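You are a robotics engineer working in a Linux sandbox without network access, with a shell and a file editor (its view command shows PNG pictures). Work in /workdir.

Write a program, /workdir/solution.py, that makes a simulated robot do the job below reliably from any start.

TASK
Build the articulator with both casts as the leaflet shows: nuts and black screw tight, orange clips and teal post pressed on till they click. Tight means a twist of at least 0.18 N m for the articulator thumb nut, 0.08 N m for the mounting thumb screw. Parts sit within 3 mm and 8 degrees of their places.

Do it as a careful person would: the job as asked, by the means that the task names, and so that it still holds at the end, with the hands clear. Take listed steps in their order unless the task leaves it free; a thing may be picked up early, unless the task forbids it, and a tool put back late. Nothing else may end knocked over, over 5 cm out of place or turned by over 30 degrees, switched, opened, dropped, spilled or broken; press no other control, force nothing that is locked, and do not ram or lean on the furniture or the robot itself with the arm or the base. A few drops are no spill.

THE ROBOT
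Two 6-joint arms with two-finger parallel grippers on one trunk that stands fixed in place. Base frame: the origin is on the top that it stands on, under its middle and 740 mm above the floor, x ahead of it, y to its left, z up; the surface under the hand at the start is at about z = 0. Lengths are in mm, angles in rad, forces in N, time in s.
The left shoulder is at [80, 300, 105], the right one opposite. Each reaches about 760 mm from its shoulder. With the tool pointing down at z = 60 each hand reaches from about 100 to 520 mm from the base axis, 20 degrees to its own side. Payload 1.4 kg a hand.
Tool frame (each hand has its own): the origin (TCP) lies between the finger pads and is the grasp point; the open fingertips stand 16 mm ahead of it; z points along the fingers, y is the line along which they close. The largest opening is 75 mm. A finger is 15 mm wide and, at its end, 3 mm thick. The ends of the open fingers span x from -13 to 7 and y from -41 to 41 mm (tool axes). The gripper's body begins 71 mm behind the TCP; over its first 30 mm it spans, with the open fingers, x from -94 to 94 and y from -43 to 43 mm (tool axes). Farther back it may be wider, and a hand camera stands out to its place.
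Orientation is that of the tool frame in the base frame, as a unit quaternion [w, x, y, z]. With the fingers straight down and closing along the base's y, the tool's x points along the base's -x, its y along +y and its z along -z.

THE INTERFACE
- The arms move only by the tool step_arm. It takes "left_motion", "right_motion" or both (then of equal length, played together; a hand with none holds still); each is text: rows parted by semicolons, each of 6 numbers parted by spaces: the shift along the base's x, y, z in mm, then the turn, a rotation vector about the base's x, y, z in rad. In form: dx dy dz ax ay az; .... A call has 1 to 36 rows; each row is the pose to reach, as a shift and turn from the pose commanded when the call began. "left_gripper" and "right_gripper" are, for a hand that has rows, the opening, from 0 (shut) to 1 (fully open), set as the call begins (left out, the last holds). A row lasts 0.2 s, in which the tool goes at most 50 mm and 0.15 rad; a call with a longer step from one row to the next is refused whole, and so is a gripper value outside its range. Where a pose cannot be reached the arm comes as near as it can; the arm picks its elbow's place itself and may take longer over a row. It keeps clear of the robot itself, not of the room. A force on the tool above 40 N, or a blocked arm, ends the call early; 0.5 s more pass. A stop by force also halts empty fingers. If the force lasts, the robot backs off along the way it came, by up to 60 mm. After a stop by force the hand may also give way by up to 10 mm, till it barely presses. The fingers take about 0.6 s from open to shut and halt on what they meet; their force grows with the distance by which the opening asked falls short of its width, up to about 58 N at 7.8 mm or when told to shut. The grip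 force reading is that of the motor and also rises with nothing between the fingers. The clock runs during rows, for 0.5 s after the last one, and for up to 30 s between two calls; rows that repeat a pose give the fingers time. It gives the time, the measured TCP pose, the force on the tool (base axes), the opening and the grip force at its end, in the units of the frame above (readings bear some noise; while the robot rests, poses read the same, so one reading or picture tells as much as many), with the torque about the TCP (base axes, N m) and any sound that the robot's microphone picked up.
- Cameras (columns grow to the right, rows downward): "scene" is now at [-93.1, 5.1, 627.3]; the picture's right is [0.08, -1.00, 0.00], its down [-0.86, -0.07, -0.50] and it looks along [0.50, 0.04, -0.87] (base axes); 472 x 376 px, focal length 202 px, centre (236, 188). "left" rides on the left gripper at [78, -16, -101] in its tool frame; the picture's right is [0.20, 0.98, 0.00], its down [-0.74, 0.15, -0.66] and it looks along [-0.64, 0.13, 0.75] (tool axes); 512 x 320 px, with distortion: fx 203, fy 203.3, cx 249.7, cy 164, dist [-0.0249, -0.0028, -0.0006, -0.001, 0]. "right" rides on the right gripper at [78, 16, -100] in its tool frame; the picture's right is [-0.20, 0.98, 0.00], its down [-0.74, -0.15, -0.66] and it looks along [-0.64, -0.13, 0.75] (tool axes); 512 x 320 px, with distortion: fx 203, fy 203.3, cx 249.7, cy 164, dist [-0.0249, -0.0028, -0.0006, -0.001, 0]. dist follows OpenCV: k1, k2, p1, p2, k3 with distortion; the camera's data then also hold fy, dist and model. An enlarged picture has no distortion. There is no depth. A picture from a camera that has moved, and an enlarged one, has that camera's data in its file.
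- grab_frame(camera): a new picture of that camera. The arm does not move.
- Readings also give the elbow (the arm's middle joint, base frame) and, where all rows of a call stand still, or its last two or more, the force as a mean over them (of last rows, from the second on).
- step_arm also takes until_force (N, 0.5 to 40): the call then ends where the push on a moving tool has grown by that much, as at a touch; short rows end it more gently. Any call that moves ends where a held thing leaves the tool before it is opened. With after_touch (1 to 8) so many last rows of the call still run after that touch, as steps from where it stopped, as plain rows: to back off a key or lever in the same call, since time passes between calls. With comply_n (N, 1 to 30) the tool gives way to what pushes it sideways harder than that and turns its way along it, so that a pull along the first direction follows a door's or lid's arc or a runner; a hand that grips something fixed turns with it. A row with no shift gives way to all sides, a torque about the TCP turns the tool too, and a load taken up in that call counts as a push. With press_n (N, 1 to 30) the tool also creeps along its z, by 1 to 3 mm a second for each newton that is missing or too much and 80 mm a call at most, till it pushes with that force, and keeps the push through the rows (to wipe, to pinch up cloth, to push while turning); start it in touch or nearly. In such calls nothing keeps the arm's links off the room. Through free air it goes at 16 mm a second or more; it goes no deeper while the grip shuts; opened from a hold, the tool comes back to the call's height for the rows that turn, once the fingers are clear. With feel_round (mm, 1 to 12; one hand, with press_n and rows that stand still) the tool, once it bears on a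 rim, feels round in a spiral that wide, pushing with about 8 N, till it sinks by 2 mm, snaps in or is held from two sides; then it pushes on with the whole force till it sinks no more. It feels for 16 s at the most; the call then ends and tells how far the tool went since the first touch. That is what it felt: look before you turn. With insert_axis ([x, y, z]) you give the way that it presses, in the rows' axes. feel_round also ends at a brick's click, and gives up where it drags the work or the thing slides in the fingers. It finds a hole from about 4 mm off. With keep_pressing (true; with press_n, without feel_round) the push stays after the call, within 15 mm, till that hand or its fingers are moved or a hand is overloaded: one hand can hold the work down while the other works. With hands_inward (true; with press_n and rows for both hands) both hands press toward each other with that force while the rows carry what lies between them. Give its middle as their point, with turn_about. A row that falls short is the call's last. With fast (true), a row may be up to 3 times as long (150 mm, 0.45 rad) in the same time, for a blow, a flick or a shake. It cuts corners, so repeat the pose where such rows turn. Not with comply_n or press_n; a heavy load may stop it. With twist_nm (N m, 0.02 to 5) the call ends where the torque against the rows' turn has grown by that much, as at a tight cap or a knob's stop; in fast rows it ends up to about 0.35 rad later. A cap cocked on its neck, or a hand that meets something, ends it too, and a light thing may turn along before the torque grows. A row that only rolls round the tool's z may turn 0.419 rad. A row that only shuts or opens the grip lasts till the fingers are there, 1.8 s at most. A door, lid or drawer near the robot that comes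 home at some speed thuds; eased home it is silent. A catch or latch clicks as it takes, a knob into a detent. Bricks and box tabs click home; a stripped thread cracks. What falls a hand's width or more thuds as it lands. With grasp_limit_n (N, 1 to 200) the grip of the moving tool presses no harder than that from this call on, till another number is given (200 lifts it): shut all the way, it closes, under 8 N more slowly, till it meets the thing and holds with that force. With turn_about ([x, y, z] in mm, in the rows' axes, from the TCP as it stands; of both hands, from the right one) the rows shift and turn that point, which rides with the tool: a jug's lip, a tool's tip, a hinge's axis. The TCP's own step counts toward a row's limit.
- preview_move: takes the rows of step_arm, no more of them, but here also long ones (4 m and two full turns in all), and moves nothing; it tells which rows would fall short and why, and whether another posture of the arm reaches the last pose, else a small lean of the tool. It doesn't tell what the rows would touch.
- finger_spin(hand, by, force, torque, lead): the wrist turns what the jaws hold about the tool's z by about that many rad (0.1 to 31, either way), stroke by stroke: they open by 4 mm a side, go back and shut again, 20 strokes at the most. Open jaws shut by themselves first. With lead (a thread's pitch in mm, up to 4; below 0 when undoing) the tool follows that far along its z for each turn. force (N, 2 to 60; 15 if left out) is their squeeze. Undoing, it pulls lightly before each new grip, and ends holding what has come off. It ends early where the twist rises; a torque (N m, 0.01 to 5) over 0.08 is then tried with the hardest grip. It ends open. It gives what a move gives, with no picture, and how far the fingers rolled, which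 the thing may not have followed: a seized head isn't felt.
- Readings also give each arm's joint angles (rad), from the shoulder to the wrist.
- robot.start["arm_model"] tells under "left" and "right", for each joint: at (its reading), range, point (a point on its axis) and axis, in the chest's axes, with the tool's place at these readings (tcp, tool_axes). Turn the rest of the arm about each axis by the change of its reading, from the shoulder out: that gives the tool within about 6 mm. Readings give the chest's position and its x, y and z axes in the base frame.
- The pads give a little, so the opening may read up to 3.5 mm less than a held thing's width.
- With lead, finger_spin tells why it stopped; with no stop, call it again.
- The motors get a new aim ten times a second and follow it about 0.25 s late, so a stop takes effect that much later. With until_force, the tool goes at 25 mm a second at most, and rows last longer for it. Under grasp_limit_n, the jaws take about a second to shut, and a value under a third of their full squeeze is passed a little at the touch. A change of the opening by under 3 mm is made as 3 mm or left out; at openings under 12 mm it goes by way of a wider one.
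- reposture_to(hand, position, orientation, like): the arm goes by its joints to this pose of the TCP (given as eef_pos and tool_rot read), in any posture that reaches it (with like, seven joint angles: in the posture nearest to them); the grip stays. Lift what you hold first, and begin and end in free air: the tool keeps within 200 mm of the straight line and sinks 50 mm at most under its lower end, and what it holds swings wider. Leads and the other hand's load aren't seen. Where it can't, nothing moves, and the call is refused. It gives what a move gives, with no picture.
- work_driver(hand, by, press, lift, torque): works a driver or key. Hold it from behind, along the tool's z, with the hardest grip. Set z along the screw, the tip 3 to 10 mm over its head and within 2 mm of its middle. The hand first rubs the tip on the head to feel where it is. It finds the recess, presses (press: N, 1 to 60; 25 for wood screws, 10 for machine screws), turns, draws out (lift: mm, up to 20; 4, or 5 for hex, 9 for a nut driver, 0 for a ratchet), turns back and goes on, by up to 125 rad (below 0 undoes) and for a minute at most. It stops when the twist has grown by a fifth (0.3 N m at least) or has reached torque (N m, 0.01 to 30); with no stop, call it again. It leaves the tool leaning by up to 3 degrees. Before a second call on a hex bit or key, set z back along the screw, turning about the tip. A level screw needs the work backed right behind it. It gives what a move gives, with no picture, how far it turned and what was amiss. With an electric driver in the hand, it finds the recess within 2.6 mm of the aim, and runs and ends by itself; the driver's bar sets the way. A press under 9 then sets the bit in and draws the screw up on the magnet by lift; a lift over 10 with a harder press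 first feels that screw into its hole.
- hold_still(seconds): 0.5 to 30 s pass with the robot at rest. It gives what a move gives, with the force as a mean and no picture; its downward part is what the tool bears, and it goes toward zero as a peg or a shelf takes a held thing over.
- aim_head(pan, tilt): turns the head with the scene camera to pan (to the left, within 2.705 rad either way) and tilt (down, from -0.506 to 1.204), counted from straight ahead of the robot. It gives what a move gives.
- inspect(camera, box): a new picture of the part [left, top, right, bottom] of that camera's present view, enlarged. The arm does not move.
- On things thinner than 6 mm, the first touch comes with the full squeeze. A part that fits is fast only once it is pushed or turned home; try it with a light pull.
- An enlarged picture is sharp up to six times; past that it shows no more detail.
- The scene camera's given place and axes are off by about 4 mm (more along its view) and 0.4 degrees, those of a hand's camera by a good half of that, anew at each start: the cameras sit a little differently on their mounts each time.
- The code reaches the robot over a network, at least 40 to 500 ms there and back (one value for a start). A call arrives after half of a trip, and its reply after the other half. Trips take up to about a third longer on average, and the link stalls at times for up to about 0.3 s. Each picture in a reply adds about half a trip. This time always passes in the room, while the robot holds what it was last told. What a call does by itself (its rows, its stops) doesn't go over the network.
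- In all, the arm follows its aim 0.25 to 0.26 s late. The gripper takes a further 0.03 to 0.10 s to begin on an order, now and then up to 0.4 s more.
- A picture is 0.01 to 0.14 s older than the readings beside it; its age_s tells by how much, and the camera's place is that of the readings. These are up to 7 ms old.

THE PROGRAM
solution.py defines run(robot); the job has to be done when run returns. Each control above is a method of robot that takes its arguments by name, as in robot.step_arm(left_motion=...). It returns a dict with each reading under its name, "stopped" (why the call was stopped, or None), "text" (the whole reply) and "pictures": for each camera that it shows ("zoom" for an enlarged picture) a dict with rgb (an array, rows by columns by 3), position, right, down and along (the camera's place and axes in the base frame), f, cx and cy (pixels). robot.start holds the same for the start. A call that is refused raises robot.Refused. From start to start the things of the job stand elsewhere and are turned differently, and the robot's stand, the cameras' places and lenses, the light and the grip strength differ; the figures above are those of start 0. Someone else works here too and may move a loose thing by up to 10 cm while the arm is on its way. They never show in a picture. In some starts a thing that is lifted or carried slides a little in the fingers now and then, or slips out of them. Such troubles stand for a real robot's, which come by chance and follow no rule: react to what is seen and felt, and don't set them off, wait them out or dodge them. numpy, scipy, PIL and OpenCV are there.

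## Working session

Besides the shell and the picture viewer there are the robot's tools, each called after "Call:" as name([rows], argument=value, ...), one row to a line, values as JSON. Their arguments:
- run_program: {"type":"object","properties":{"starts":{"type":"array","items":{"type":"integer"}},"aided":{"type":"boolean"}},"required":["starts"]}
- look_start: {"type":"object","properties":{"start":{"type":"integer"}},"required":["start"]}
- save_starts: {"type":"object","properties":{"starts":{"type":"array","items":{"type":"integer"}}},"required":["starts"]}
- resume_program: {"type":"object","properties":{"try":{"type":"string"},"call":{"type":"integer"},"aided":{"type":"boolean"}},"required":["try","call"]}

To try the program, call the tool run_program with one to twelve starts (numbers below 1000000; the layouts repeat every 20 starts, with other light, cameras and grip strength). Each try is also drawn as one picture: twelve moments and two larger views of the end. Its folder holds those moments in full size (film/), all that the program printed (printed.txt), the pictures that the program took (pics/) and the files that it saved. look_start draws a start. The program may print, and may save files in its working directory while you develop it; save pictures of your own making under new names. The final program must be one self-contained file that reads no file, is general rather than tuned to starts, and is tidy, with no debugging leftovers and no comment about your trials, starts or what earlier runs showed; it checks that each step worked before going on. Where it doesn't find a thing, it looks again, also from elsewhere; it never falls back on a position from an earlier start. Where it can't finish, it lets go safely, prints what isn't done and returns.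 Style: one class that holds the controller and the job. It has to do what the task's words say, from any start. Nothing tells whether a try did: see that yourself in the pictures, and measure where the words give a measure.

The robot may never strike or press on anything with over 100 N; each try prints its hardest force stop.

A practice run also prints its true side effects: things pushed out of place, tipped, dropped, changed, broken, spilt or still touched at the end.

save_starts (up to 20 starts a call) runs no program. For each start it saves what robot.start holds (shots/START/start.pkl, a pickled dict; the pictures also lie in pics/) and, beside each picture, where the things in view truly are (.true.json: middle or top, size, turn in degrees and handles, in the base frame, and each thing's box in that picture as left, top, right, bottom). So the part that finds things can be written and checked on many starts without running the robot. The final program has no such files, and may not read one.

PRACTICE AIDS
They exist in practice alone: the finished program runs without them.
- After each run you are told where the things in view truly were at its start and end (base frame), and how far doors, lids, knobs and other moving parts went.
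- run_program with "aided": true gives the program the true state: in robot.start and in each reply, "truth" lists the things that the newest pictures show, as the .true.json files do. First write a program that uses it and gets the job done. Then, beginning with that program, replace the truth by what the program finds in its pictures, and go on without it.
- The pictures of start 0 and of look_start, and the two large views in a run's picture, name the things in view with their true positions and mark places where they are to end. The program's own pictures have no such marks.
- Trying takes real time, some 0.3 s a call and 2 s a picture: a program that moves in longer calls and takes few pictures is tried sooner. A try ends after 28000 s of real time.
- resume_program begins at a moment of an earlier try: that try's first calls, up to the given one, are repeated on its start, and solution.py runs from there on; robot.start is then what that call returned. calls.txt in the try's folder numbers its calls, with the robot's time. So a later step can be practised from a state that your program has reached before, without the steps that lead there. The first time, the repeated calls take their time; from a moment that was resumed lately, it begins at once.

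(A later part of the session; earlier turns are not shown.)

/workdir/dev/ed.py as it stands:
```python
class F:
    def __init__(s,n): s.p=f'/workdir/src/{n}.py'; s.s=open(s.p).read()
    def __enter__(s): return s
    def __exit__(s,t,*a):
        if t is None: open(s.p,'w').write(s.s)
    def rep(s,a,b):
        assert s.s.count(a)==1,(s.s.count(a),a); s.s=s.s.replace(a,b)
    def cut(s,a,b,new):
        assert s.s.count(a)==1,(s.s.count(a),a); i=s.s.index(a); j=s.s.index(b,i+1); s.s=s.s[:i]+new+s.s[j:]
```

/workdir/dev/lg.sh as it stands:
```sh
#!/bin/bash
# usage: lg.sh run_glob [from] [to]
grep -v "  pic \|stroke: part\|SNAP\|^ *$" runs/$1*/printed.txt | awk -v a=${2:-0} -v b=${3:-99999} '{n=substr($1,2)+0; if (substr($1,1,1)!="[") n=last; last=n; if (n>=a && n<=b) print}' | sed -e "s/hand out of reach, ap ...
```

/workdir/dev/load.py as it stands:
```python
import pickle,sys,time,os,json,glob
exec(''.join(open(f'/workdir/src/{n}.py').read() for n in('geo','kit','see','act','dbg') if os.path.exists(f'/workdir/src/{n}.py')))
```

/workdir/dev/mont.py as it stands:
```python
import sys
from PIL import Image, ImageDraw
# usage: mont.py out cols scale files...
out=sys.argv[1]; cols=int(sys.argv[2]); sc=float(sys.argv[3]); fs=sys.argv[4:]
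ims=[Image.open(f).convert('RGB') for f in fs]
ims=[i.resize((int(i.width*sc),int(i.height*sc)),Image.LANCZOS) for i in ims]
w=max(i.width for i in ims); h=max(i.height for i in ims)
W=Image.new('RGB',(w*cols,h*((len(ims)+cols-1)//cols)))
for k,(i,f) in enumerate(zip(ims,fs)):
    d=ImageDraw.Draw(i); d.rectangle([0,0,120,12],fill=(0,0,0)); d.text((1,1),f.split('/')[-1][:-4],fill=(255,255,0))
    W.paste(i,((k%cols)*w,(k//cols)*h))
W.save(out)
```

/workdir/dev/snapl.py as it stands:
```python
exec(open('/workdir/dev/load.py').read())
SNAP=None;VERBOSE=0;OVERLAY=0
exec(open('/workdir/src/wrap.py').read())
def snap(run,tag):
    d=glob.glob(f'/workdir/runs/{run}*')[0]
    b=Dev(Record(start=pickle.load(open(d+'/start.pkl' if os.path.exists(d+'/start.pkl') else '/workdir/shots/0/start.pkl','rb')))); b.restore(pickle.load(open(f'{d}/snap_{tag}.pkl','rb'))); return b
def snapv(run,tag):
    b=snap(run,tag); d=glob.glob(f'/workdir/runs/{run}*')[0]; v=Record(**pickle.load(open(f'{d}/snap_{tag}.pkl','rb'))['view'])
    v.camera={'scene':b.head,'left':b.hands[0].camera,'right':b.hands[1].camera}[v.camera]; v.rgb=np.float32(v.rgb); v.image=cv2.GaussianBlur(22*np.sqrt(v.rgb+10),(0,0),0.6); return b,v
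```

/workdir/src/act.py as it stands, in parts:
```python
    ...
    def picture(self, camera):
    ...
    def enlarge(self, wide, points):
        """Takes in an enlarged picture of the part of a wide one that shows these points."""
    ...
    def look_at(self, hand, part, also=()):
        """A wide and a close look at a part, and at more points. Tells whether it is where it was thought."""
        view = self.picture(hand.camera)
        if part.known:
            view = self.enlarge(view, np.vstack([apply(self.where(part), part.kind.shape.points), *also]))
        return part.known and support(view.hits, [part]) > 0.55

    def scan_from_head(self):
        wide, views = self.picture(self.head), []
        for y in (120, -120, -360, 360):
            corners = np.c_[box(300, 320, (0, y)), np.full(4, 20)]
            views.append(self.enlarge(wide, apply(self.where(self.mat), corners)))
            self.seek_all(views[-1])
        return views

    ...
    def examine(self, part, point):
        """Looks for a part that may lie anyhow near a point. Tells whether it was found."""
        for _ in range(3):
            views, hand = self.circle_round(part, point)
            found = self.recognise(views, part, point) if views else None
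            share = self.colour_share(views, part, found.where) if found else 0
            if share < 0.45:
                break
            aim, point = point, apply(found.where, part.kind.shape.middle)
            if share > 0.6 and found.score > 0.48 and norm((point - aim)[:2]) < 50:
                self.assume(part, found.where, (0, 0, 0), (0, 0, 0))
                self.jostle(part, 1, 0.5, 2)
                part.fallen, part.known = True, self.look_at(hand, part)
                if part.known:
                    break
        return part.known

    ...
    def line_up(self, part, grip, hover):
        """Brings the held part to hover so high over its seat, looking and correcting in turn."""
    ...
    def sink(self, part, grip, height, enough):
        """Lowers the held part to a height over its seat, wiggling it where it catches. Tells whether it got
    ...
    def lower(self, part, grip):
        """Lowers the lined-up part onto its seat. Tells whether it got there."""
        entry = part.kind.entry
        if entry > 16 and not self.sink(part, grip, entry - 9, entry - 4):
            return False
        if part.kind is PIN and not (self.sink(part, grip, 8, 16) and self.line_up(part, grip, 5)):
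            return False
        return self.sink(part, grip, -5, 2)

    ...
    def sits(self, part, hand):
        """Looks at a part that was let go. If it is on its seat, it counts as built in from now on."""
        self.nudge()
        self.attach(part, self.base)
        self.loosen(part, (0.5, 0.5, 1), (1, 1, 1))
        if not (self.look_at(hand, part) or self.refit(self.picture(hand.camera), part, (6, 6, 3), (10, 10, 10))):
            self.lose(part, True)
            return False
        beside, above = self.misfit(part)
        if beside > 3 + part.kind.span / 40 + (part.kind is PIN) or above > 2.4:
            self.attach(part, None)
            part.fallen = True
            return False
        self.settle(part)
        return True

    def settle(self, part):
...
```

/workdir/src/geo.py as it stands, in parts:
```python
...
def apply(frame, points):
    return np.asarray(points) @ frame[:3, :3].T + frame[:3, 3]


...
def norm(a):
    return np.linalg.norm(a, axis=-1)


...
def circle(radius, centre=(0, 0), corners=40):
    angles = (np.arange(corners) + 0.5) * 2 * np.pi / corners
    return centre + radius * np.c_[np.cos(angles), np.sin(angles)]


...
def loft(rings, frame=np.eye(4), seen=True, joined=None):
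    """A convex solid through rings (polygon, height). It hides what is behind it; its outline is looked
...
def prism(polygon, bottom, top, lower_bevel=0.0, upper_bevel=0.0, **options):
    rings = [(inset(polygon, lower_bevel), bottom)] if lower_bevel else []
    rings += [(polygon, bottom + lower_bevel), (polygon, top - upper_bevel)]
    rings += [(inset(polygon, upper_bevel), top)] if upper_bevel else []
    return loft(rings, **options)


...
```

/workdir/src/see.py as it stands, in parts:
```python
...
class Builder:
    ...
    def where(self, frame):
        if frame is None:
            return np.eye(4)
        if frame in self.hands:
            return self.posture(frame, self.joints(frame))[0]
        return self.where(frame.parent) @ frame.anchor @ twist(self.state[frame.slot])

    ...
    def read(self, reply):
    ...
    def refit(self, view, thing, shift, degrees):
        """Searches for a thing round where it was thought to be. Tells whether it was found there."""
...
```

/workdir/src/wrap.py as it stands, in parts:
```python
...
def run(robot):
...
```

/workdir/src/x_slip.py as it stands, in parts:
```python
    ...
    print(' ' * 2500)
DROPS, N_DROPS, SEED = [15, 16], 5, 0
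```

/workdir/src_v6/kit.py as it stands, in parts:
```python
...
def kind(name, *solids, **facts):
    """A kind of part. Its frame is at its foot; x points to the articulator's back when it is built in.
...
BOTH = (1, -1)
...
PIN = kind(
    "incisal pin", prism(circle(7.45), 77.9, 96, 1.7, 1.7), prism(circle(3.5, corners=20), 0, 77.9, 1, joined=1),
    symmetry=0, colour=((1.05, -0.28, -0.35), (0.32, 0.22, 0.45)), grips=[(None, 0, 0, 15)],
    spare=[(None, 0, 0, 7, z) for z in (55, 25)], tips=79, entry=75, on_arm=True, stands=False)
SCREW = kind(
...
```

View /tmp/o.png

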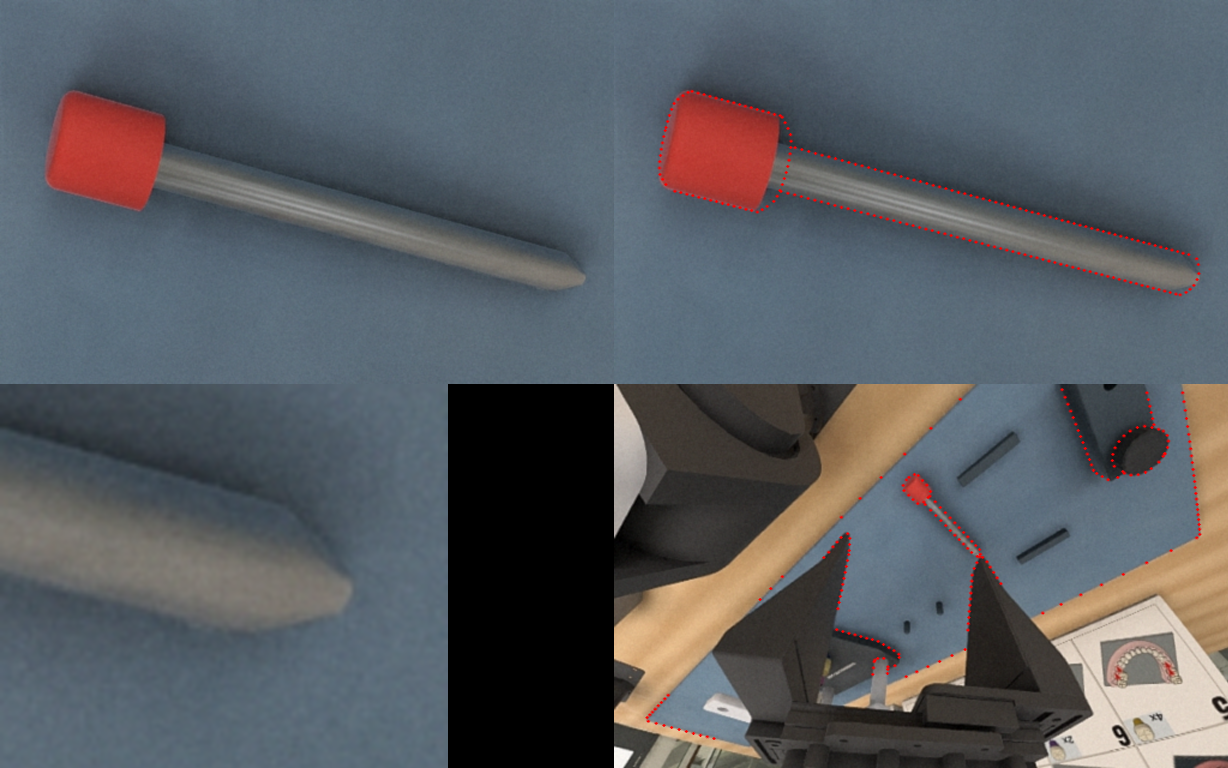

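```bash
cd /workdir && cat > dev/pic.py <<'E'
import sys,glob,subprocess
# usage: pic.py run cols scale calls...  -> /tmp/o.png
d=glob.glob(f'/workdir/runs/{sys.argv[1]}*')[0]
fs=sorted(glob.glob(d+'/pics/*.png'),key=lambda f:int(f.split('/')[-1].split('_')[0]))
calls=[int(l.split()[0]) for l in open(d+'/calls.txt') if l.split()[-1] in('grab_frame','inspect')]
by=dict(zip(calls[::-1],fs[::-1]))
subprocess.run(['python3','/workdir/dev/mont.py','/tmp/o.png',sys.argv[2],sys.argv[3]]+[by[int(c)] for c in sys.argv[4:]])
E
python3 dev/pic.py 036 3 0.85 847 851 852 822 988 989; ls runs/036_start29/pics | grep png | sed 's/.*_//' | sort | uniq -c; grep -c "grab_frame\|inspect" runs/036_start29/calls.txt
```

```text
    110 left.png
      6 right.png
      2 scene.png
    121 zoom.png
596
```

View /tmp/o.png

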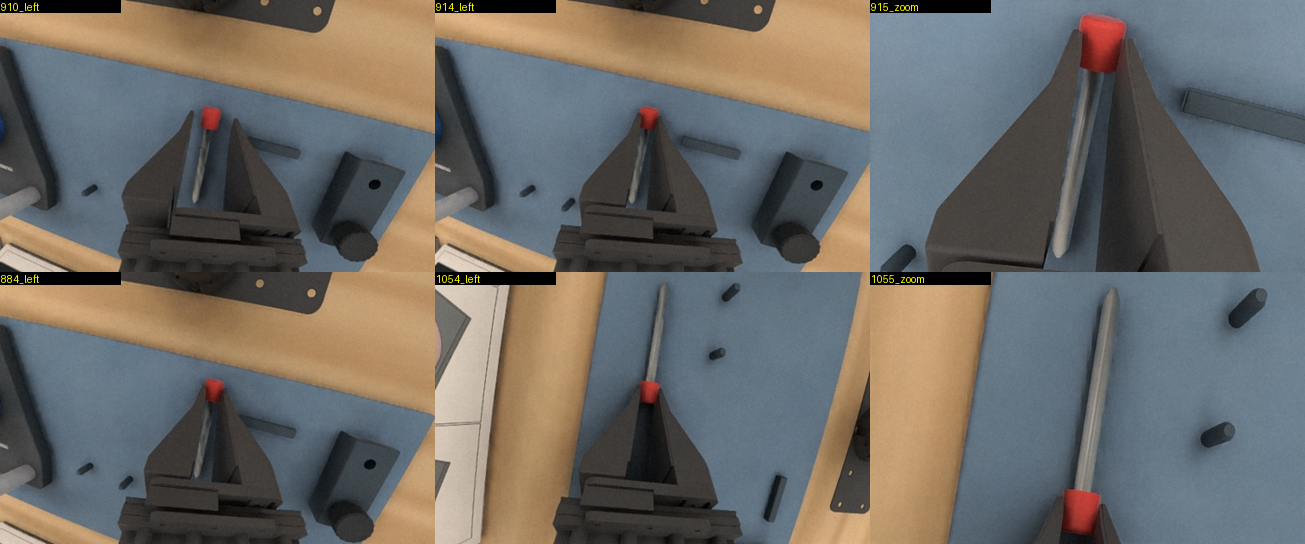

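```bash
cd /workdir && python3 - <<'E'
exec(open('dev/ed.py').read())
with F('kit') as f:
    f.rep('''    "incisal pin", prism(circle(7.45), 77.9, 96, 1.7, 1.7), prism(circle(3.5, corners=20), 0, 77.9, 1, joined=1),
''','''    "incisal pin", prism(circle(7.45), 80, 96, 0.1, 1.5),
    loft([(circle(radius, corners=20), z) for radius, z in ((0.9, 0), (3.5, 4.5), (3.5, 80))], joined=1),
''')
    f.rep("tips=79, entry=75,","tips=80, squeeze=45, entry=75,")
with F('act') as f:
    f.rep('''        if part.kind is PIN and not (self.sink(part, grip, 8, 16) and self.line_up(part, grip, 5)):
            return False
        return self.sink''','''        if part.kind is PIN:
            return self.sink(part, grip, 8, 16) and self.line_up(part, grip, 3) and self.sink(part, grip, -0.5, 2.5)
        return self.sink''')
    f.rep('''                part.fallen, part.known = True, self.look_at(hand, part)
                if part.known:
                    break
''','''                part.fallen = True
                part.known = self.look_at(hand, part) or self.look_around(hand, part, (1, 1, 1), (2, 2, 2))
                if part.known:
                    break
''')
    f.rep('''    def scan_from_head(self):''','''    def look_around(self, hand, part, shift, degrees):
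        """Searches a close picture for a part that is off by about so much. Tells whether it was found."""
        body = part.kind.shape
        around = np.vstack([apply(self.where(part), body.points) + step * norm(shift) for step in BOTH])
        return self.refit(self.enlarge(self.picture(hand.camera), around), part, shift, degrees)

    def scan_from_head(self):''')
    f.rep("or self.refit(self.picture(hand.camera), part, (6, 6, 3), (10, 10, 10))):","or self.look_around(hand, part, (6, 6, 3), (10, 10, 10))):")
s=open('src/x_slip.py').read().replace("[15, 16], 5, 0","[], 4, 0"); open('src/x_slip.py','w').write(s)
E
cat > /tmp/a.py <<'E'
exec(open('dev/snapl.py').read())
for tag in ('v870','v886','v902','v811'):
    b,v=snapv('036',tag); pin=b.parts[15]; b.refit(v,pin,(1,1,1),(2,2,2))
E
python3 /tmp/a.py; python3 dev/make.py --exp x_slip
```

```text
[870 0s] REFIT incisal pin (16) True inc16:98 [ 256.89  329.99   11.04  120.96   -0.73 -128.8 ]
[886 0s] REFIT incisal pin (16) True inc16:95 [ 256.87  329.75   10.8   122.26    2.07 -130.22]
[902 0s] REFIT incisal pin (16) True inc16:96 [ 256.76  329.49   10.1   121.55    0.76 -129.73]
[811 0s] REFIT incisal pin (16) False inc16:51 [ 249.39  341.05   11.1   121.33   -0.92 -129.34]
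```

Call:
run_program(starts=[1,2,4,5,7,8], aided=true)

```text
start 1: the program ran to its end; ended at 245 s after 120 calls; force stops 0; side effects: none; picture: runs/037_start1/film.png
truly, at the start (base frame, mm): column sleeve middle [286.0, 215.0, 39.0], turned -90.0 degrees; column sleeve middle [286.0, 265.0, 39.0], turned -90.0 degrees; hinge bridge middle [233.0, 315.0, 26.0], turned 0.0 degrees; pin table middle [266.0, -395.0, 14.0], turned -90.0 degrees; lower mounting plate middle [186.0, -220.0, 16.0], turned -90.0 degrees; lower study cast middle [184.0, -310.0, 22.0], turned -90.0 degrees; upper study cast middle [270.0, -315.0, 25.0], turned -90.0 degrees; upper mounting plate middle [274.0, -225.0, 14.0], turned -90.0 degrees; upper arm middle [236.0, 385.0, 23.0], turned -90.0 degrees; incisal pin middle [191.0, 460.0, 56.0], turned -90.0 degrees; articulator thumb nut middle [344.0, -240.0, 16.0], turned -90.0 degrees; hinge clip middle [231.0, 210.0, 15.0], turned -90.0 degrees; articulator thumb nut middle [344.0, -305.0, 16.0], turned -90.0 degrees; hinge clip middle [231.0, 262.0, 15.0], turned -90.0 degrees; jaw leaflet middle [551.0, 255.0, 133.0], turned -90.0 degrees; articulator leaflet middle [546.0, -225.0, 133.0], turned -82.0 degrees
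truly, at the end (base frame, mm): column sleeve middle [310.0, 25.0, 53.0], turned -123.0 degrees; column sleeve middle [310.0, 145.0, 53.0], turned -111.0 degrees; hinge bridge middle [318.0, 193.0, 20.0], turned -30.0 degrees; pin table middle [266.0, -395.0, 14.0], turned -90.0 degrees; lower mounting plate middle [186.0, -220.0, 16.0], turned -90.0 degrees; lower study cast middle [184.0, -310.0, 22.0], turned -90.0 degrees; wax bite middle [182.0, -398.0, 13.0], turned -90.0 degrees; upper study cast middle [270.0, -315.0, 25.0], turned -90.0 degrees; upper mounting plate middle [274.0, -225.0, 14.0], turned -90.0 degrees; upper arm middle [236.0, 385.0, 23.0], turned -90.0 degrees; articulator thumb nut middle [344.0, -240.0, 16.0], turned -90.0 degrees; hinge clip middle [204.0, 162.0, 15.0], turned 14.0 degrees; articulator thumb nut middle [344.0, -305.0, 16.0], turned -90.0 degrees; hinge clip middle [231.0, 262.0, 15.0], turned -90.0 degrees; mounting thumb screw middle [236.0, 460.0, 32.0], turned -90.0 degrees; rest post middle [176.0, 230.0, 22.0], turned -90.0 degrees
                                                                                                                                                                                                                                                                                                                                                                                                                                                                                                                                                                                                                                                                                                                                                                                                                                                                                                                                                                                                                                                                                                                                                                                                                                                                                                                                                  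                                                                                                                                                                                                                                                                                                                                                                                                                                                                                                                                                                                                                                                                                                                                                                                                                                                                                                                                                                                                                                                                                                                                                                                                        
real clock 22:49:41
real time 279 cpu 50

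start 2: the program ran to its end; ended at 423 s after 165 calls; force stops 0; side effects: none; picture: runs/037_start2/film.png
truly, at the start (base frame, mm): column sleeve middle [286.0, 215.0, 39.0], turned -90.0 degrees; column sleeve middle [286.0, 265.0, 39.0], turned -90.0 degrees; hinge bridge middle [233.0, 315.0, 26.0], turned 0.0 degrees; pin table middle [266.0, -395.0, 14.0], turned -90.0 degrees; lower mounting plate middle [186.0, -220.0, 16.0], turned -90.0 degrees; lower study cast middle [184.0, -310.0, 22.0], turned -90.0 degrees; upper study cast middle [270.0, -315.0, 25.0], turned -90.0 degrees; upper mounting plate middle [274.0, -225.0, 14.0], turned -90.0 degrees; upper arm middle [236.0, 385.0, 23.0], turned -90.0 degrees; incisal pin middle [191.0, 460.0, 56.0], turned -90.0 degrees; articulator thumb nut middle [344.0, -240.0, 16.0], turned -90.0 degrees; hinge clip middle [231.0, 210.0, 15.0], turned -90.0 degrees; articulator thumb nut middle [344.0, -305.0, 16.0], turned -90.0 degrees; hinge clip middle [231.0, 262.0, 15.0], turned -90.0 degrees; rest post middle [176.0, 230.0, 22.0], turned -90.0 degrees; jaw leaflet middle [551.0, 255.0, 133.0], turned -90.0 degrees
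truly, at the end (base frame, mm): column sleeve middle [310.0, 25.0, 53.0], turned -122.0 degrees; column sleeve middle [310.0, 145.0, 53.0], turned -121.0 degrees; hinge bridge middle [310.0, 85.0, 102.0], turned -90.0 degrees; pin table middle [266.0, -395.0, 14.0], turned -90.0 degrees; lower mounting plate middle [186.0, -220.0, 16.0], turned -90.0 degrees; lower study cast middle [184.0, -310.0, 22.0], turned -90.0 degrees; wax bite middle [182.0, -398.0, 13.0], turned -90.0 degrees; upper study cast middle [335.0, -376.0, 25.0], turned -100.0 degrees; upper mounting plate middle [274.0, -225.0, 14.0], turned -90.0 degrees; upper arm middle [235.0, 385.0, 23.0], turned -90.0 degrees; articulator thumb nut middle [366.0, 75.0, 16.0], turned 147.0 degrees; hinge clip middle [231.0, 210.0, 15.0], turned -90.0 degrees; articulator thumb nut middle [344.0, -305.0, 16.0], turned -90.0 degrees; hinge clip middle [231.0, 262.0, 15.0], turned -90.0 degrees; mounting thumb screw middle [236.0, 460.0, 32.0], turned -90.0 degrees; rest post middle [176.0, 230.0, 22.0], turned -90.0 degrees
                                                                                                                                                                                                                                                                                                                                                                                                                                                                                                                                                                                                                                                                                                                                                                                                                                                                                                                                                                                                                                                                                                                                                                                                                                                                                                                                                  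                                                                                                                                                                                                                                                                                                                                                                                                                                                                                                                                                                                                                                                                                                                                                                                                                                                                                                                                                                                                                                                                                                                                                                                                        
real clock 22:52:40
real time 458 cpu 74

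start 4: the program ran to its end; ended at 2330 s after 1232 calls; force stops 0; side effects: none; picture: runs/037_start4/film.png
truly, at the start (base frame, mm): column sleeve middle [286.0, 215.0, 39.0], turned -90.0 degrees; column sleeve middle [286.0, 265.0, 39.0], turned -90.0 degrees; hinge bridge middle [233.0, 315.0, 26.0], turned 0.0 degrees; pin table middle [266.0, -395.0, 14.0], turned -90.0 degrees; lower mounting plate middle [186.0, -220.0, 16.0], turned -90.0 degrees; lower study cast middle [184.0, -310.0, 22.0], turned -90.0 degrees; upper study cast middle [270.0, -315.0, 25.0], turned -90.0 degrees; upper mounting plate middle [274.0, -225.0, 14.0], turned -90.0 degrees; upper arm middle [236.0, 385.0, 23.0], turned -90.0 degrees; incisal pin middle [191.0, 460.0, 56.0], turned -90.0 degrees; articulator thumb nut middle [344.0, -240.0, 16.0], turned -90.0 degrees; hinge clip middle [231.0, 210.0, 15.0], turned -90.0 degrees; articulator thumb nut middle [344.0, -305.0, 16.0], turned -90.0 degrees; hinge clip middle [231.0, 262.0, 15.0], turned -90.0 degrees; rest post middle [176.0, 230.0, 22.0], turned -90.0 degrees; articulator leaflet middle [530.0, -228.0, 133.0], turned -98.0 degrees
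truly, at the end (base frame, mm): column sleeve middle [310.0, 25.0, 53.0], turned -121.0 degrees; column sleeve middle [310.0, 145.0, 53.0], turned -107.0 degrees; hinge bridge middle [310.0, 86.0, 102.0], turned -90.0 degrees; pin table middle [174.0, 86.0, 28.0], turned -60.0 degrees; lower mounting plate middle [236.0, 86.0, 30.0], turned -90.0 degrees; lower study cast middle [232.0, 86.0, 46.0], turned -91.0 degrees; wax bite middle [232.0, 86.0, 61.0], turned -93.0 degrees; upper study cast middle [233.0, 86.0, 78.0], turned -93.0 degrees; upper mounting plate middle [237.0, 86.0, 96.0], turned -95.0 degrees; upper arm middle [238.0, 85.0, 110.0], turned -90.0 degrees; incisal pin middle [174.0, 85.0, 83.0], turned -171.0 degrees; articulator thumb nut middle [310.0, 25.0, 103.0], turned -71.0 degrees; hinge clip middle [310.0, 66.0, 120.0], turned -89.0 degrees; articulator thumb nut middle [310.0, 145.0, 103.0], turned -43.0 degrees; hinge clip middle [310.0, 106.0, 120.0], turned -90.0 degrees; mounting thumb screw middle [236.0, 85.0, 112.0], turned -177.0 degrees
                                                                                                                                                                                                                                                                                                                                                                                                                                                                                                                                                                                                                                                                                                                                                                                                                                                                                                                                                                                                                                                                                                                                                                                                                                                                                                                                                          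                                                                                                                                                                                                                                                                                                                                                                                                                                                                                                                                                                                                                                                                                                                                                                                                                                                                                                                                                                                                                                                                                                                                                                                              
real clock 00:05:57
real time 4856 cpu 245

start 5: the program ran to its end; ended at 340 s after 139 calls; force stops 0; side effects: none; picture: runs/037_start5/film.png
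truly, at the start (base frame, mm): column sleeve middle [286.0, 215.0, 39.0], turned -90.0 degrees; column sleeve middle [286.0, 265.0, 39.0], turned -90.0 degrees; hinge bridge middle [233.0, 315.0, 26.0], turned 0.0 degrees; pin table middle [266.0, -395.0, 14.0], turned -90.0 degrees; lower mounting plate middle [186.0, -220.0, 16.0], turned -90.0 degrees; lower study cast middle [184.0, -310.0, 22.0], turned -90.0 degrees; upper study cast middle [270.0, -315.0, 25.0], turned -90.0 degrees; upper mounting plate middle [274.0, -225.0, 14.0], turned -90.0 degrees; upper arm middle [236.0, 385.0, 23.0], turned -90.0 degrees; incisal pin middle [191.0, 460.0, 56.0], turned -90.0 degrees; articulator thumb nut middle [344.0, -240.0, 16.0], turned -90.0 degrees; hinge clip middle [231.0, 210.0, 15.0], turned -90.0 degrees; articulator thumb nut middle [344.0, -305.0, 16.0], turned -90.0 degrees; hinge clip middle [231.0, 262.0, 15.0], turned -90.0 degrees; articulator leaflet middle [518.0, -258.0, 133.0], turned -87.0 degrees; jaw leaflet middle [551.0, 255.0, 133.0], turned -90.0 degrees
truly, at the end (base frame, mm): column sleeve middle [310.0, 25.0, 53.0], turned -123.0 degrees; column sleeve middle [310.0, 145.0, 53.0], turned -121.0 degrees; hinge bridge middle [344.0, 179.0, 20.0], turned -58.0 degrees; pin table middle [266.0, -395.0, 14.0], turned -90.0 degrees; lower mounting plate middle [186.0, -220.0, 16.0], turned -90.0 degrees; lower study cast middle [184.0, -310.0, 22.0], turned -90.0 degrees; wax bite middle [182.0, -398.0, 13.0], turned -90.0 degrees; upper study cast middle [270.0, -315.0, 25.0], turned -90.0 degrees; upper mounting plate middle [274.0, -225.0, 14.0], turned -90.0 degrees; upper arm middle [235.0, 385.0, 23.0], turned -90.0 degrees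; articulator thumb nut middle [344.0, -240.0, 16.0], turned -90.0 degrees; hinge clip middle [231.0, 210.0, 15.0], turned -90.0 degrees; articulator thumb nut middle [344.0, -305.0, 16.0], turned -90.0 degrees; hinge clip middle [231.0, 262.0, 15.0], turned -90.0 degrees; mounting thumb screw middle [236.0, 460.0, 32.0], turned -90.0 degrees; rest post middle [176.0, 230.0, 22.0], turned -90.0 degrees
                                                                                                                                                                                                                                                                                                                                                                                                                                                                                                                                                                                                                                                                                                                                                                                                                                                                                                                                                                                                                                                                                                                                                                                                                                                                                                                                                                                                                                                                                                                                                                                                                                                                                                                                                                                                                                                                                                                                                                                                                                                                          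                                                                                                                                                                                                                                                                                                                                                                                                                                                                                
real clock 22:51:17
real time 365 cpu 52

start 7: the program ran to its end; ended at 2331 s after 1169 calls; force stops 1, the hardest at 40 N; side effects: none; picture: runs/037_start7/film.png
truly, at the start (base frame, mm): column sleeve middle [286.0, 215.0, 39.0], turned -90.0 degrees; column sleeve middle [286.0, 265.0, 39.0], turned -90.0 degrees; hinge bridge middle [233.0, 315.0, 26.0], turned 0.0 degrees; pin table middle [266.0, -395.0, 14.0], turned -90.0 degrees; lower mounting plate middle [186.0, -220.0, 16.0], turned -90.0 degrees; lower study cast middle [184.0, -310.0, 22.0], turned -90.0 degrees; upper study cast middle [270.0, -315.0, 25.0], turned -90.0 degrees; upper mounting plate middle [274.0, -225.0, 14.0], turned -90.0 degrees; upper arm middle [236.0, 385.0, 23.0], turned -90.0 degrees; incisal pin middle [191.0, 460.0, 56.0], turned -90.0 degrees; articulator thumb nut middle [344.0, -240.0, 16.0], turned -90.0 degrees; hinge clip middle [231.0, 210.0, 15.0], turned -90.0 degrees; articulator thumb nut middle [344.0, -305.0, 16.0], turned -90.0 degrees; hinge clip middle [231.0, 262.0, 15.0], turned -90.0 degrees; jaw leaflet middle [551.0, 255.0, 133.0], turned -90.0 degrees; articulator leaflet middle [553.0, -202.0, 133.0], turned -87.0 degrees
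truly, at the end (base frame, mm): column sleeve middle [310.0, 26.0, 53.0], turned -116.0 degrees; column sleeve middle [311.0, 145.0, 53.0], turned -122.0 degrees; hinge bridge middle [310.0, 85.0, 102.0], turned -90.0 degrees; pin table middle [175.0, 86.0, 28.0], turned -61.0 degrees; lower mounting plate middle [236.0, 86.0, 30.0], turned -90.0 degrees; lower study cast middle [233.0, 86.0, 46.0], turned -91.0 degrees; wax bite middle [233.0, 87.0, 61.0], turned -93.0 degrees; upper study cast middle [233.0, 87.0, 78.0], turned -93.0 degrees; upper mounting plate middle [237.0, 87.0, 96.0], turned -95.0 degrees; upper arm middle [238.0, 85.0, 110.0], turned -90.0 degrees; incisal pin middle [175.0, 86.0, 83.0], turned 2.0 degrees; articulator thumb nut middle [310.0, 146.0, 103.0], turned -61.0 degrees; hinge clip middle [310.0, 65.0, 120.0], turned -89.0 degrees; articulator thumb nut middle [310.0, 26.0, 103.0], turned -73.0 degrees; hinge clip middle [310.0, 105.0, 120.0], turned -89.0 degrees; mounting thumb screw middle [237.0, 85.0, 112.0], turned -136.0 degrees
                                                                                                                                                                                                                                                                                                                                                                                                                                                                                                                                                                                                                                                                                                                                                                                                                                                                                                                                                                                                                                                                                                                                                                                                                                                                                                                                                             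                                                                                                                                                                                                                                                                                                                                                                                                                                                                                                                                                                                                                                                                                                                                                                                                                                                                                                                                                                                                                                                                                                                                                                                           
real clock 00:06:42
real time 4888 cpu 206

start 8: the program ran to its end; ended at 1632 s after 813 calls; force stops 0; side effects: none; picture: runs/037_start8/film.png
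truly, at the start (base frame, mm): column sleeve middle [286.0, 215.0, 39.0], turned -90.0 degrees; column sleeve middle [286.0, 265.0, 39.0], turned -90.0 degrees; hinge bridge middle [233.0, 315.0, 26.0], turned 0.0 degrees; pin table middle [266.0, -395.0, 14.0], turned -90.0 degrees; lower mounting plate middle [186.0, -220.0, 16.0], turned -90.0 degrees; lower study cast middle [184.0, -310.0, 22.0], turned -90.0 degrees; upper study cast middle [270.0, -315.0, 25.0], turned -90.0 degrees; upper mounting plate middle [274.0, -225.0, 14.0], turned -90.0 degrees; upper arm middle [236.0, 385.0, 23.0], turned -90.0 degrees; incisal pin middle [191.0, 460.0, 56.0], turned -90.0 degrees; articulator thumb nut middle [344.0, -240.0, 16.0], turned -90.0 degrees; hinge clip middle [231.0, 210.0, 15.0], turned -90.0 degrees; articulator thumb nut middle [344.0, -305.0, 16.0], turned -90.0 degrees; hinge clip middle [231.0, 262.0, 15.0], turned -90.0 degrees; rest post middle [176.0, 230.0, 22.0], turned -90.0 degrees; articulator leaflet middle [526.0, -231.0, 133.0], turned -94.0 degrees
truly, at the end (base frame, mm): column sleeve middle [310.0, 25.0, 53.0], turned -37.0 degrees; column sleeve middle [310.0, 145.0, 53.0], turned -108.0 degrees; hinge bridge middle [309.0, 85.0, 102.0], turned -90.0 degrees; pin table middle [174.0, 85.0, 28.0], turned 74.0 degrees; lower mounting plate middle [235.0, 85.0, 30.0], turned -90.0 degrees; lower study cast middle [231.0, 86.0, 46.0], turned -90.0 degrees; wax bite middle [231.0, 86.0, 61.0], turned -90.0 degrees; upper study cast middle [232.0, 86.0, 78.0], turned -90.0 degrees; upper mounting plate middle [236.0, 85.0, 96.0], turned -90.0 degrees; upper arm middle [237.0, 85.0, 110.0], turned -90.0 degrees; articulator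 thumb nut middle [310.0, 25.0, 103.0], turned -56.0 degrees; hinge clip middle [114.0, 235.0, 8.0], turned 65.0 degrees; articulator thumb nut middle [310.0, 145.0, 103.0], turned -68.0 degrees; hinge clip middle [309.0, 65.0, 120.0], turned -89.0 degrees; mounting thumb screw middle [236.0, 460.0, 32.0], turned -90.0 degrees; rest post middle [176.0, 230.0, 22.0], turned -90.0 degrees
                                                                                                                                                                                                                                                                                                                                                                                                                                                                                                                                                                                                                                                                                                                                                                                                                                                                                                                                                                                                                                                                                                                                                                                                                                                                                                                                                                                                                                                                                                                                                                                                                                                                                                                                                                                                                                                                                                                                                                                                                                                                                          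                                                                                                                                                                                                                                                                                                                                                                                                                                                              
real clock 23:30:49
real time 2747 cpu 153
```

```bash
cd /workdir; for s in 1 2 5; do echo "== $s"; dev/lg.sh 037_start$s | grep -v "misfit\|placed\|grasp True" | tail -n 14; done; echo == 8;  dev/lg.sh 037_start8 | grep -v "misfit\|placed\|grasp True\|stroke\|TIGHTEN\|torque grew" | tail -n 42
```

```text
== 1
[103 196s] DROPPED bridge (3) [279. 190. 127.]
Trying again: dropped.
[104 197s] SEARCH bridge (3)
[115 224s] RECOGNISE bridge (3) 3 [279. 190.] score 0.68 share 0.88 [324. 191. 20.] lean 92
[117 224s] examined True [([318.0, 193.0, 20.0], 90)]
[117 224s] no grip bridge (3) 0.0s
[117 224s] no grip bridge (3) 0.0s
[117 224s] grip bridge (3) left yaw 90 tilt 15 cost 1.2 0.9s seat
[117 224s] changeover inf None
[117 224s] NO TURNOVER
Giving up: no hand can take the bridge (3).
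Not done: bridge (3), thumb nut (4), thumb nut (5), lower plate (6), pin table (7), lower cast (8), wax bite (9), upper cast (10), upper plate (11), upper arm (12), clip (13), clip (14), pos
real clock 22:49:41
real time 279 cpu 50
== 2
Trying again: dropped.
[135 315s] SEARCH thumb nut (4)
[147 351s] RECOGNISE thumb nut (4) 3 [317. 30.] score 0.66 share 0.96 [363. 80. 15.] lean 1
[160 392s] RECOGNISE thumb nut (4) 3 [363. 80.] score 0.68 share 0.93 [363. 80. 15.] lean 0
[162 392s] examined True [([366.0, 75.0, 16.0], 0), ([344.0, -305.0, 16.0], 0)]
[162 392s] no grip thumb nut (4) 1.3s
[162 392s] no grip thumb nut (4) 1.3s
[162 392s] grip thumb nut (4) left yaw 0 tilt 15 cost 0.7 1.0s seat
[162 392s] changeover inf None
[162 392s] NO TURNOVER
Giving up: no hand can take the thumb nut (4).
Not done: thumb nut (4), thumb nut (5), lower plate (6), pin table (7), lower cast (8), wax bite (9), upper cast (10), upper plate (11), upper arm (12), clip (13), clip (14), post (15), inci
real clock 22:52:40
real time 458 cpu 74
== 5
Trying again: dropped.
[110 243s] SEARCH bridge (3)
[122 278s] RECOGNISE bridge (3) 3 [281. 169.] score 0.64 share 0.78 [342. 181. 20.] lean 90
[134 319s] RECOGNISE bridge (3) 3 [332. 174.] score 0.69 share 0.91 [342. 180. 20.] lean 90
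[136 319s] examined True [([344.0, 179.0, 20.0], 90)]
[136 319s] no grip bridge (3) 0.0s
[136 319s] no grip bridge (3) 0.0s
[136 319s] grip bridge (3) left yaw 90 tilt 15 cost 1.1 1.0s seat
[136 319s] changeover inf None
[136 319s] NO TURNOVER
Giving up: no hand can take the bridge (3).
Not done: bridge (3), thumb nut (4), thumb nut (5), lower plate (6), pin table (7), lower cast (8), wax bite (9), upper cast (10), upper plate (11), upper arm (12), clip (13), clip (14), pos
real clock 22:51:17
real time 365 cpu 52
== 8
[522 1097s] grip lower cast (8) right yaw 90 tilt 20 cost 27.0 0.5s take seat
[522 1097s] grip lower cast (8) right yaw -90 tilt 15 cost 10.6 0.4s take 
[522 1097s] grip lower cast (8) left yaw 0 tilt 20 cost 2.8 0.5s seat
[522 1097s] changeover 16.1 [ 193. -50.63 8. 0. 0. -120.24]
[527 1116s] step_arm {'right OOR': "row 3 (row 3: the arm would meet the robot's body; short by 9.0 mm and 0.0 rad)"}
[530 1121s] found lower cast (8) [ 181.6 -310.9 8. -0. -0. -0.1]
[530 1121s] grip lower cast (8) right yaw 90 tilt 20 cost 28.9 0.5s take seat
[530 1121s] grip lower cast (8) right yaw -60 tilt 0 cost 11.4 0.4s take 
[530 1121s] grip lower cast (8) left yaw 0 tilt 20 cost 2.8 0.6s seat
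[530 1121s] changeover 17.6 [227.99 -50.78 8. 0. -0. 29.76]
[548 1151s] grip lower cast (8) right yaw 30 tilt 20 cost 4.6 0.8s take seat
[576 1191s] grip wax bite (9) right yaw 89 tilt 5 cost 18.4 0.3s take seat
[605 1237s] grip upper cast (10) right yaw 60 tilt 15 cost 2.2 0.3s take seat
[617 1258s] DROPPED upper cast (10) [ 250. -155. 45.]
Trying again: dropped.
[618 1260s] SEARCH upper cast (10)
[628 1283s] RECOGNISE upper cast (10) 3 [ 249. -154.] score 0.82 share 1.00 [ 248. -155. 24.] lean 0
[630 1283s] examined True [([251.0, -154.0, 25.0], 0)]
[630 1283s] grip upper cast (10) right yaw 62 tilt 15 cost 2.0 0.6s take seat
[657 1327s] grip upper plate (11) right yaw 15 tilt 20 cost 4.6 3.0s take seat
[682 1366s] grip upper arm (12) left yaw 0 tilt 10 cost 7.0 0.1s take seat
[711 1410s] grip clip (13) left yaw 0 tilt 0 cost 11.9 0.1s take seat
[736 1445s] step_arm {'heard': 'snap'}
[737 1447s] PRESS True [7.4, 12.3, 16.1, 21.3, -0.6]
[741 1450s] grip clip (14) left yaw 0 tilt 20 cost 3.9 0.1s take seat
[753 1470s] DROPPED clip (14) [282. 138. 131.]
[754 1472s] step_arm {'heard': 'thud'}
Trying again: dropped.
[754 1472s] SEARCH clip (14)
[766 1503s] RECOGNISE clip (14) 3 [282. 138.] score 0.00 share 0.00 [337. 193. 137.] lean 9
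[766 1503s] examined False [([114.0, 235.0, 8.0], 90), ([309.0, 65.0, 120.0], 0)]
[808 1612s] RECOGNISE clip (14) 3 [116 232] score 0.54 share 0.99 [112. 235. 8.] lean 92
[810 1612s] examined True [([114.0, 235.0, 8.0], 90), ([309.0, 65.0, 120.0], 0)]
[810 1612s] no grip clip (14) 0.0s
[810 1612s] no grip clip (14) 0.0s
[810 1612s] grip clip (14) left yaw 180 tilt 10 cost 2.4 0.4s seat
[810 1612s] changeover inf None
[810 1612s] NO TURNOVER
Giving up: no hand can take the clip (14).
Not done: clip (14), post (15), incisal pin (16), thumb screw (17).
real clock 23:30:49
real time 2747 cpu 153
```

```bash
cd /workdir && wc -l src/*.py && ls dev && ls -d runs/* 2>/dev/null | tail -12; ls
```

```text
   914 src/act.py
    17 src/dbg.py
     4 src/end.py
   362 src/geo.py
   117 src/kit.py
   601 src/see.py
   132 src/wrap.py
    30 src/x_body.py
    76 src/x_drop.py
    25 src/x_hold.py
    32 src/x_nut.py
    41 src/x_p.py
    40 src/x_rec.py
    16 src/x_s.py
    26 src/x_slip.py
    28 src/x_spin.py
    16 src/x_t.py
  2477 total
armfit.py
armfit2.py
ba.py
ba2.py
base.py
cams.pkl
cases.py
colours.py
dead.py
det.py
drops.py
dropview.py
ed.py
exp1.py
exp2.py
exp3.py
exp4.py
exp5.py
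fing.py
fing2.py
fing3.py
finger.pkl
fit.pkl
kin.py
lg.sh
load.py
make.py
mk.py
models.py
mont.py
mount.pkl
off.py
pic.py
snapl.py
stiff.py
t1.py
t1b.py
t2.py
t3.py
t4.py
t5.py
t6.py
t7.py
tfp.py
tgl.py
tplan.py
trec.py
twhy.py
view.py
vis.py
runs/031_start3
runs/032_start26
runs/033_start29
runs/034_start3
runs/035_start29
runs/036_start29
runs/037_start1
runs/037_start2
runs/037_start4
runs/037_start5
runs/037_start7
runs/037_start8
dev
pics
runs
shots
solution.py
src
src_v1
src_v2
src_v3
src_v4
src_v5
src_v6
start0
```

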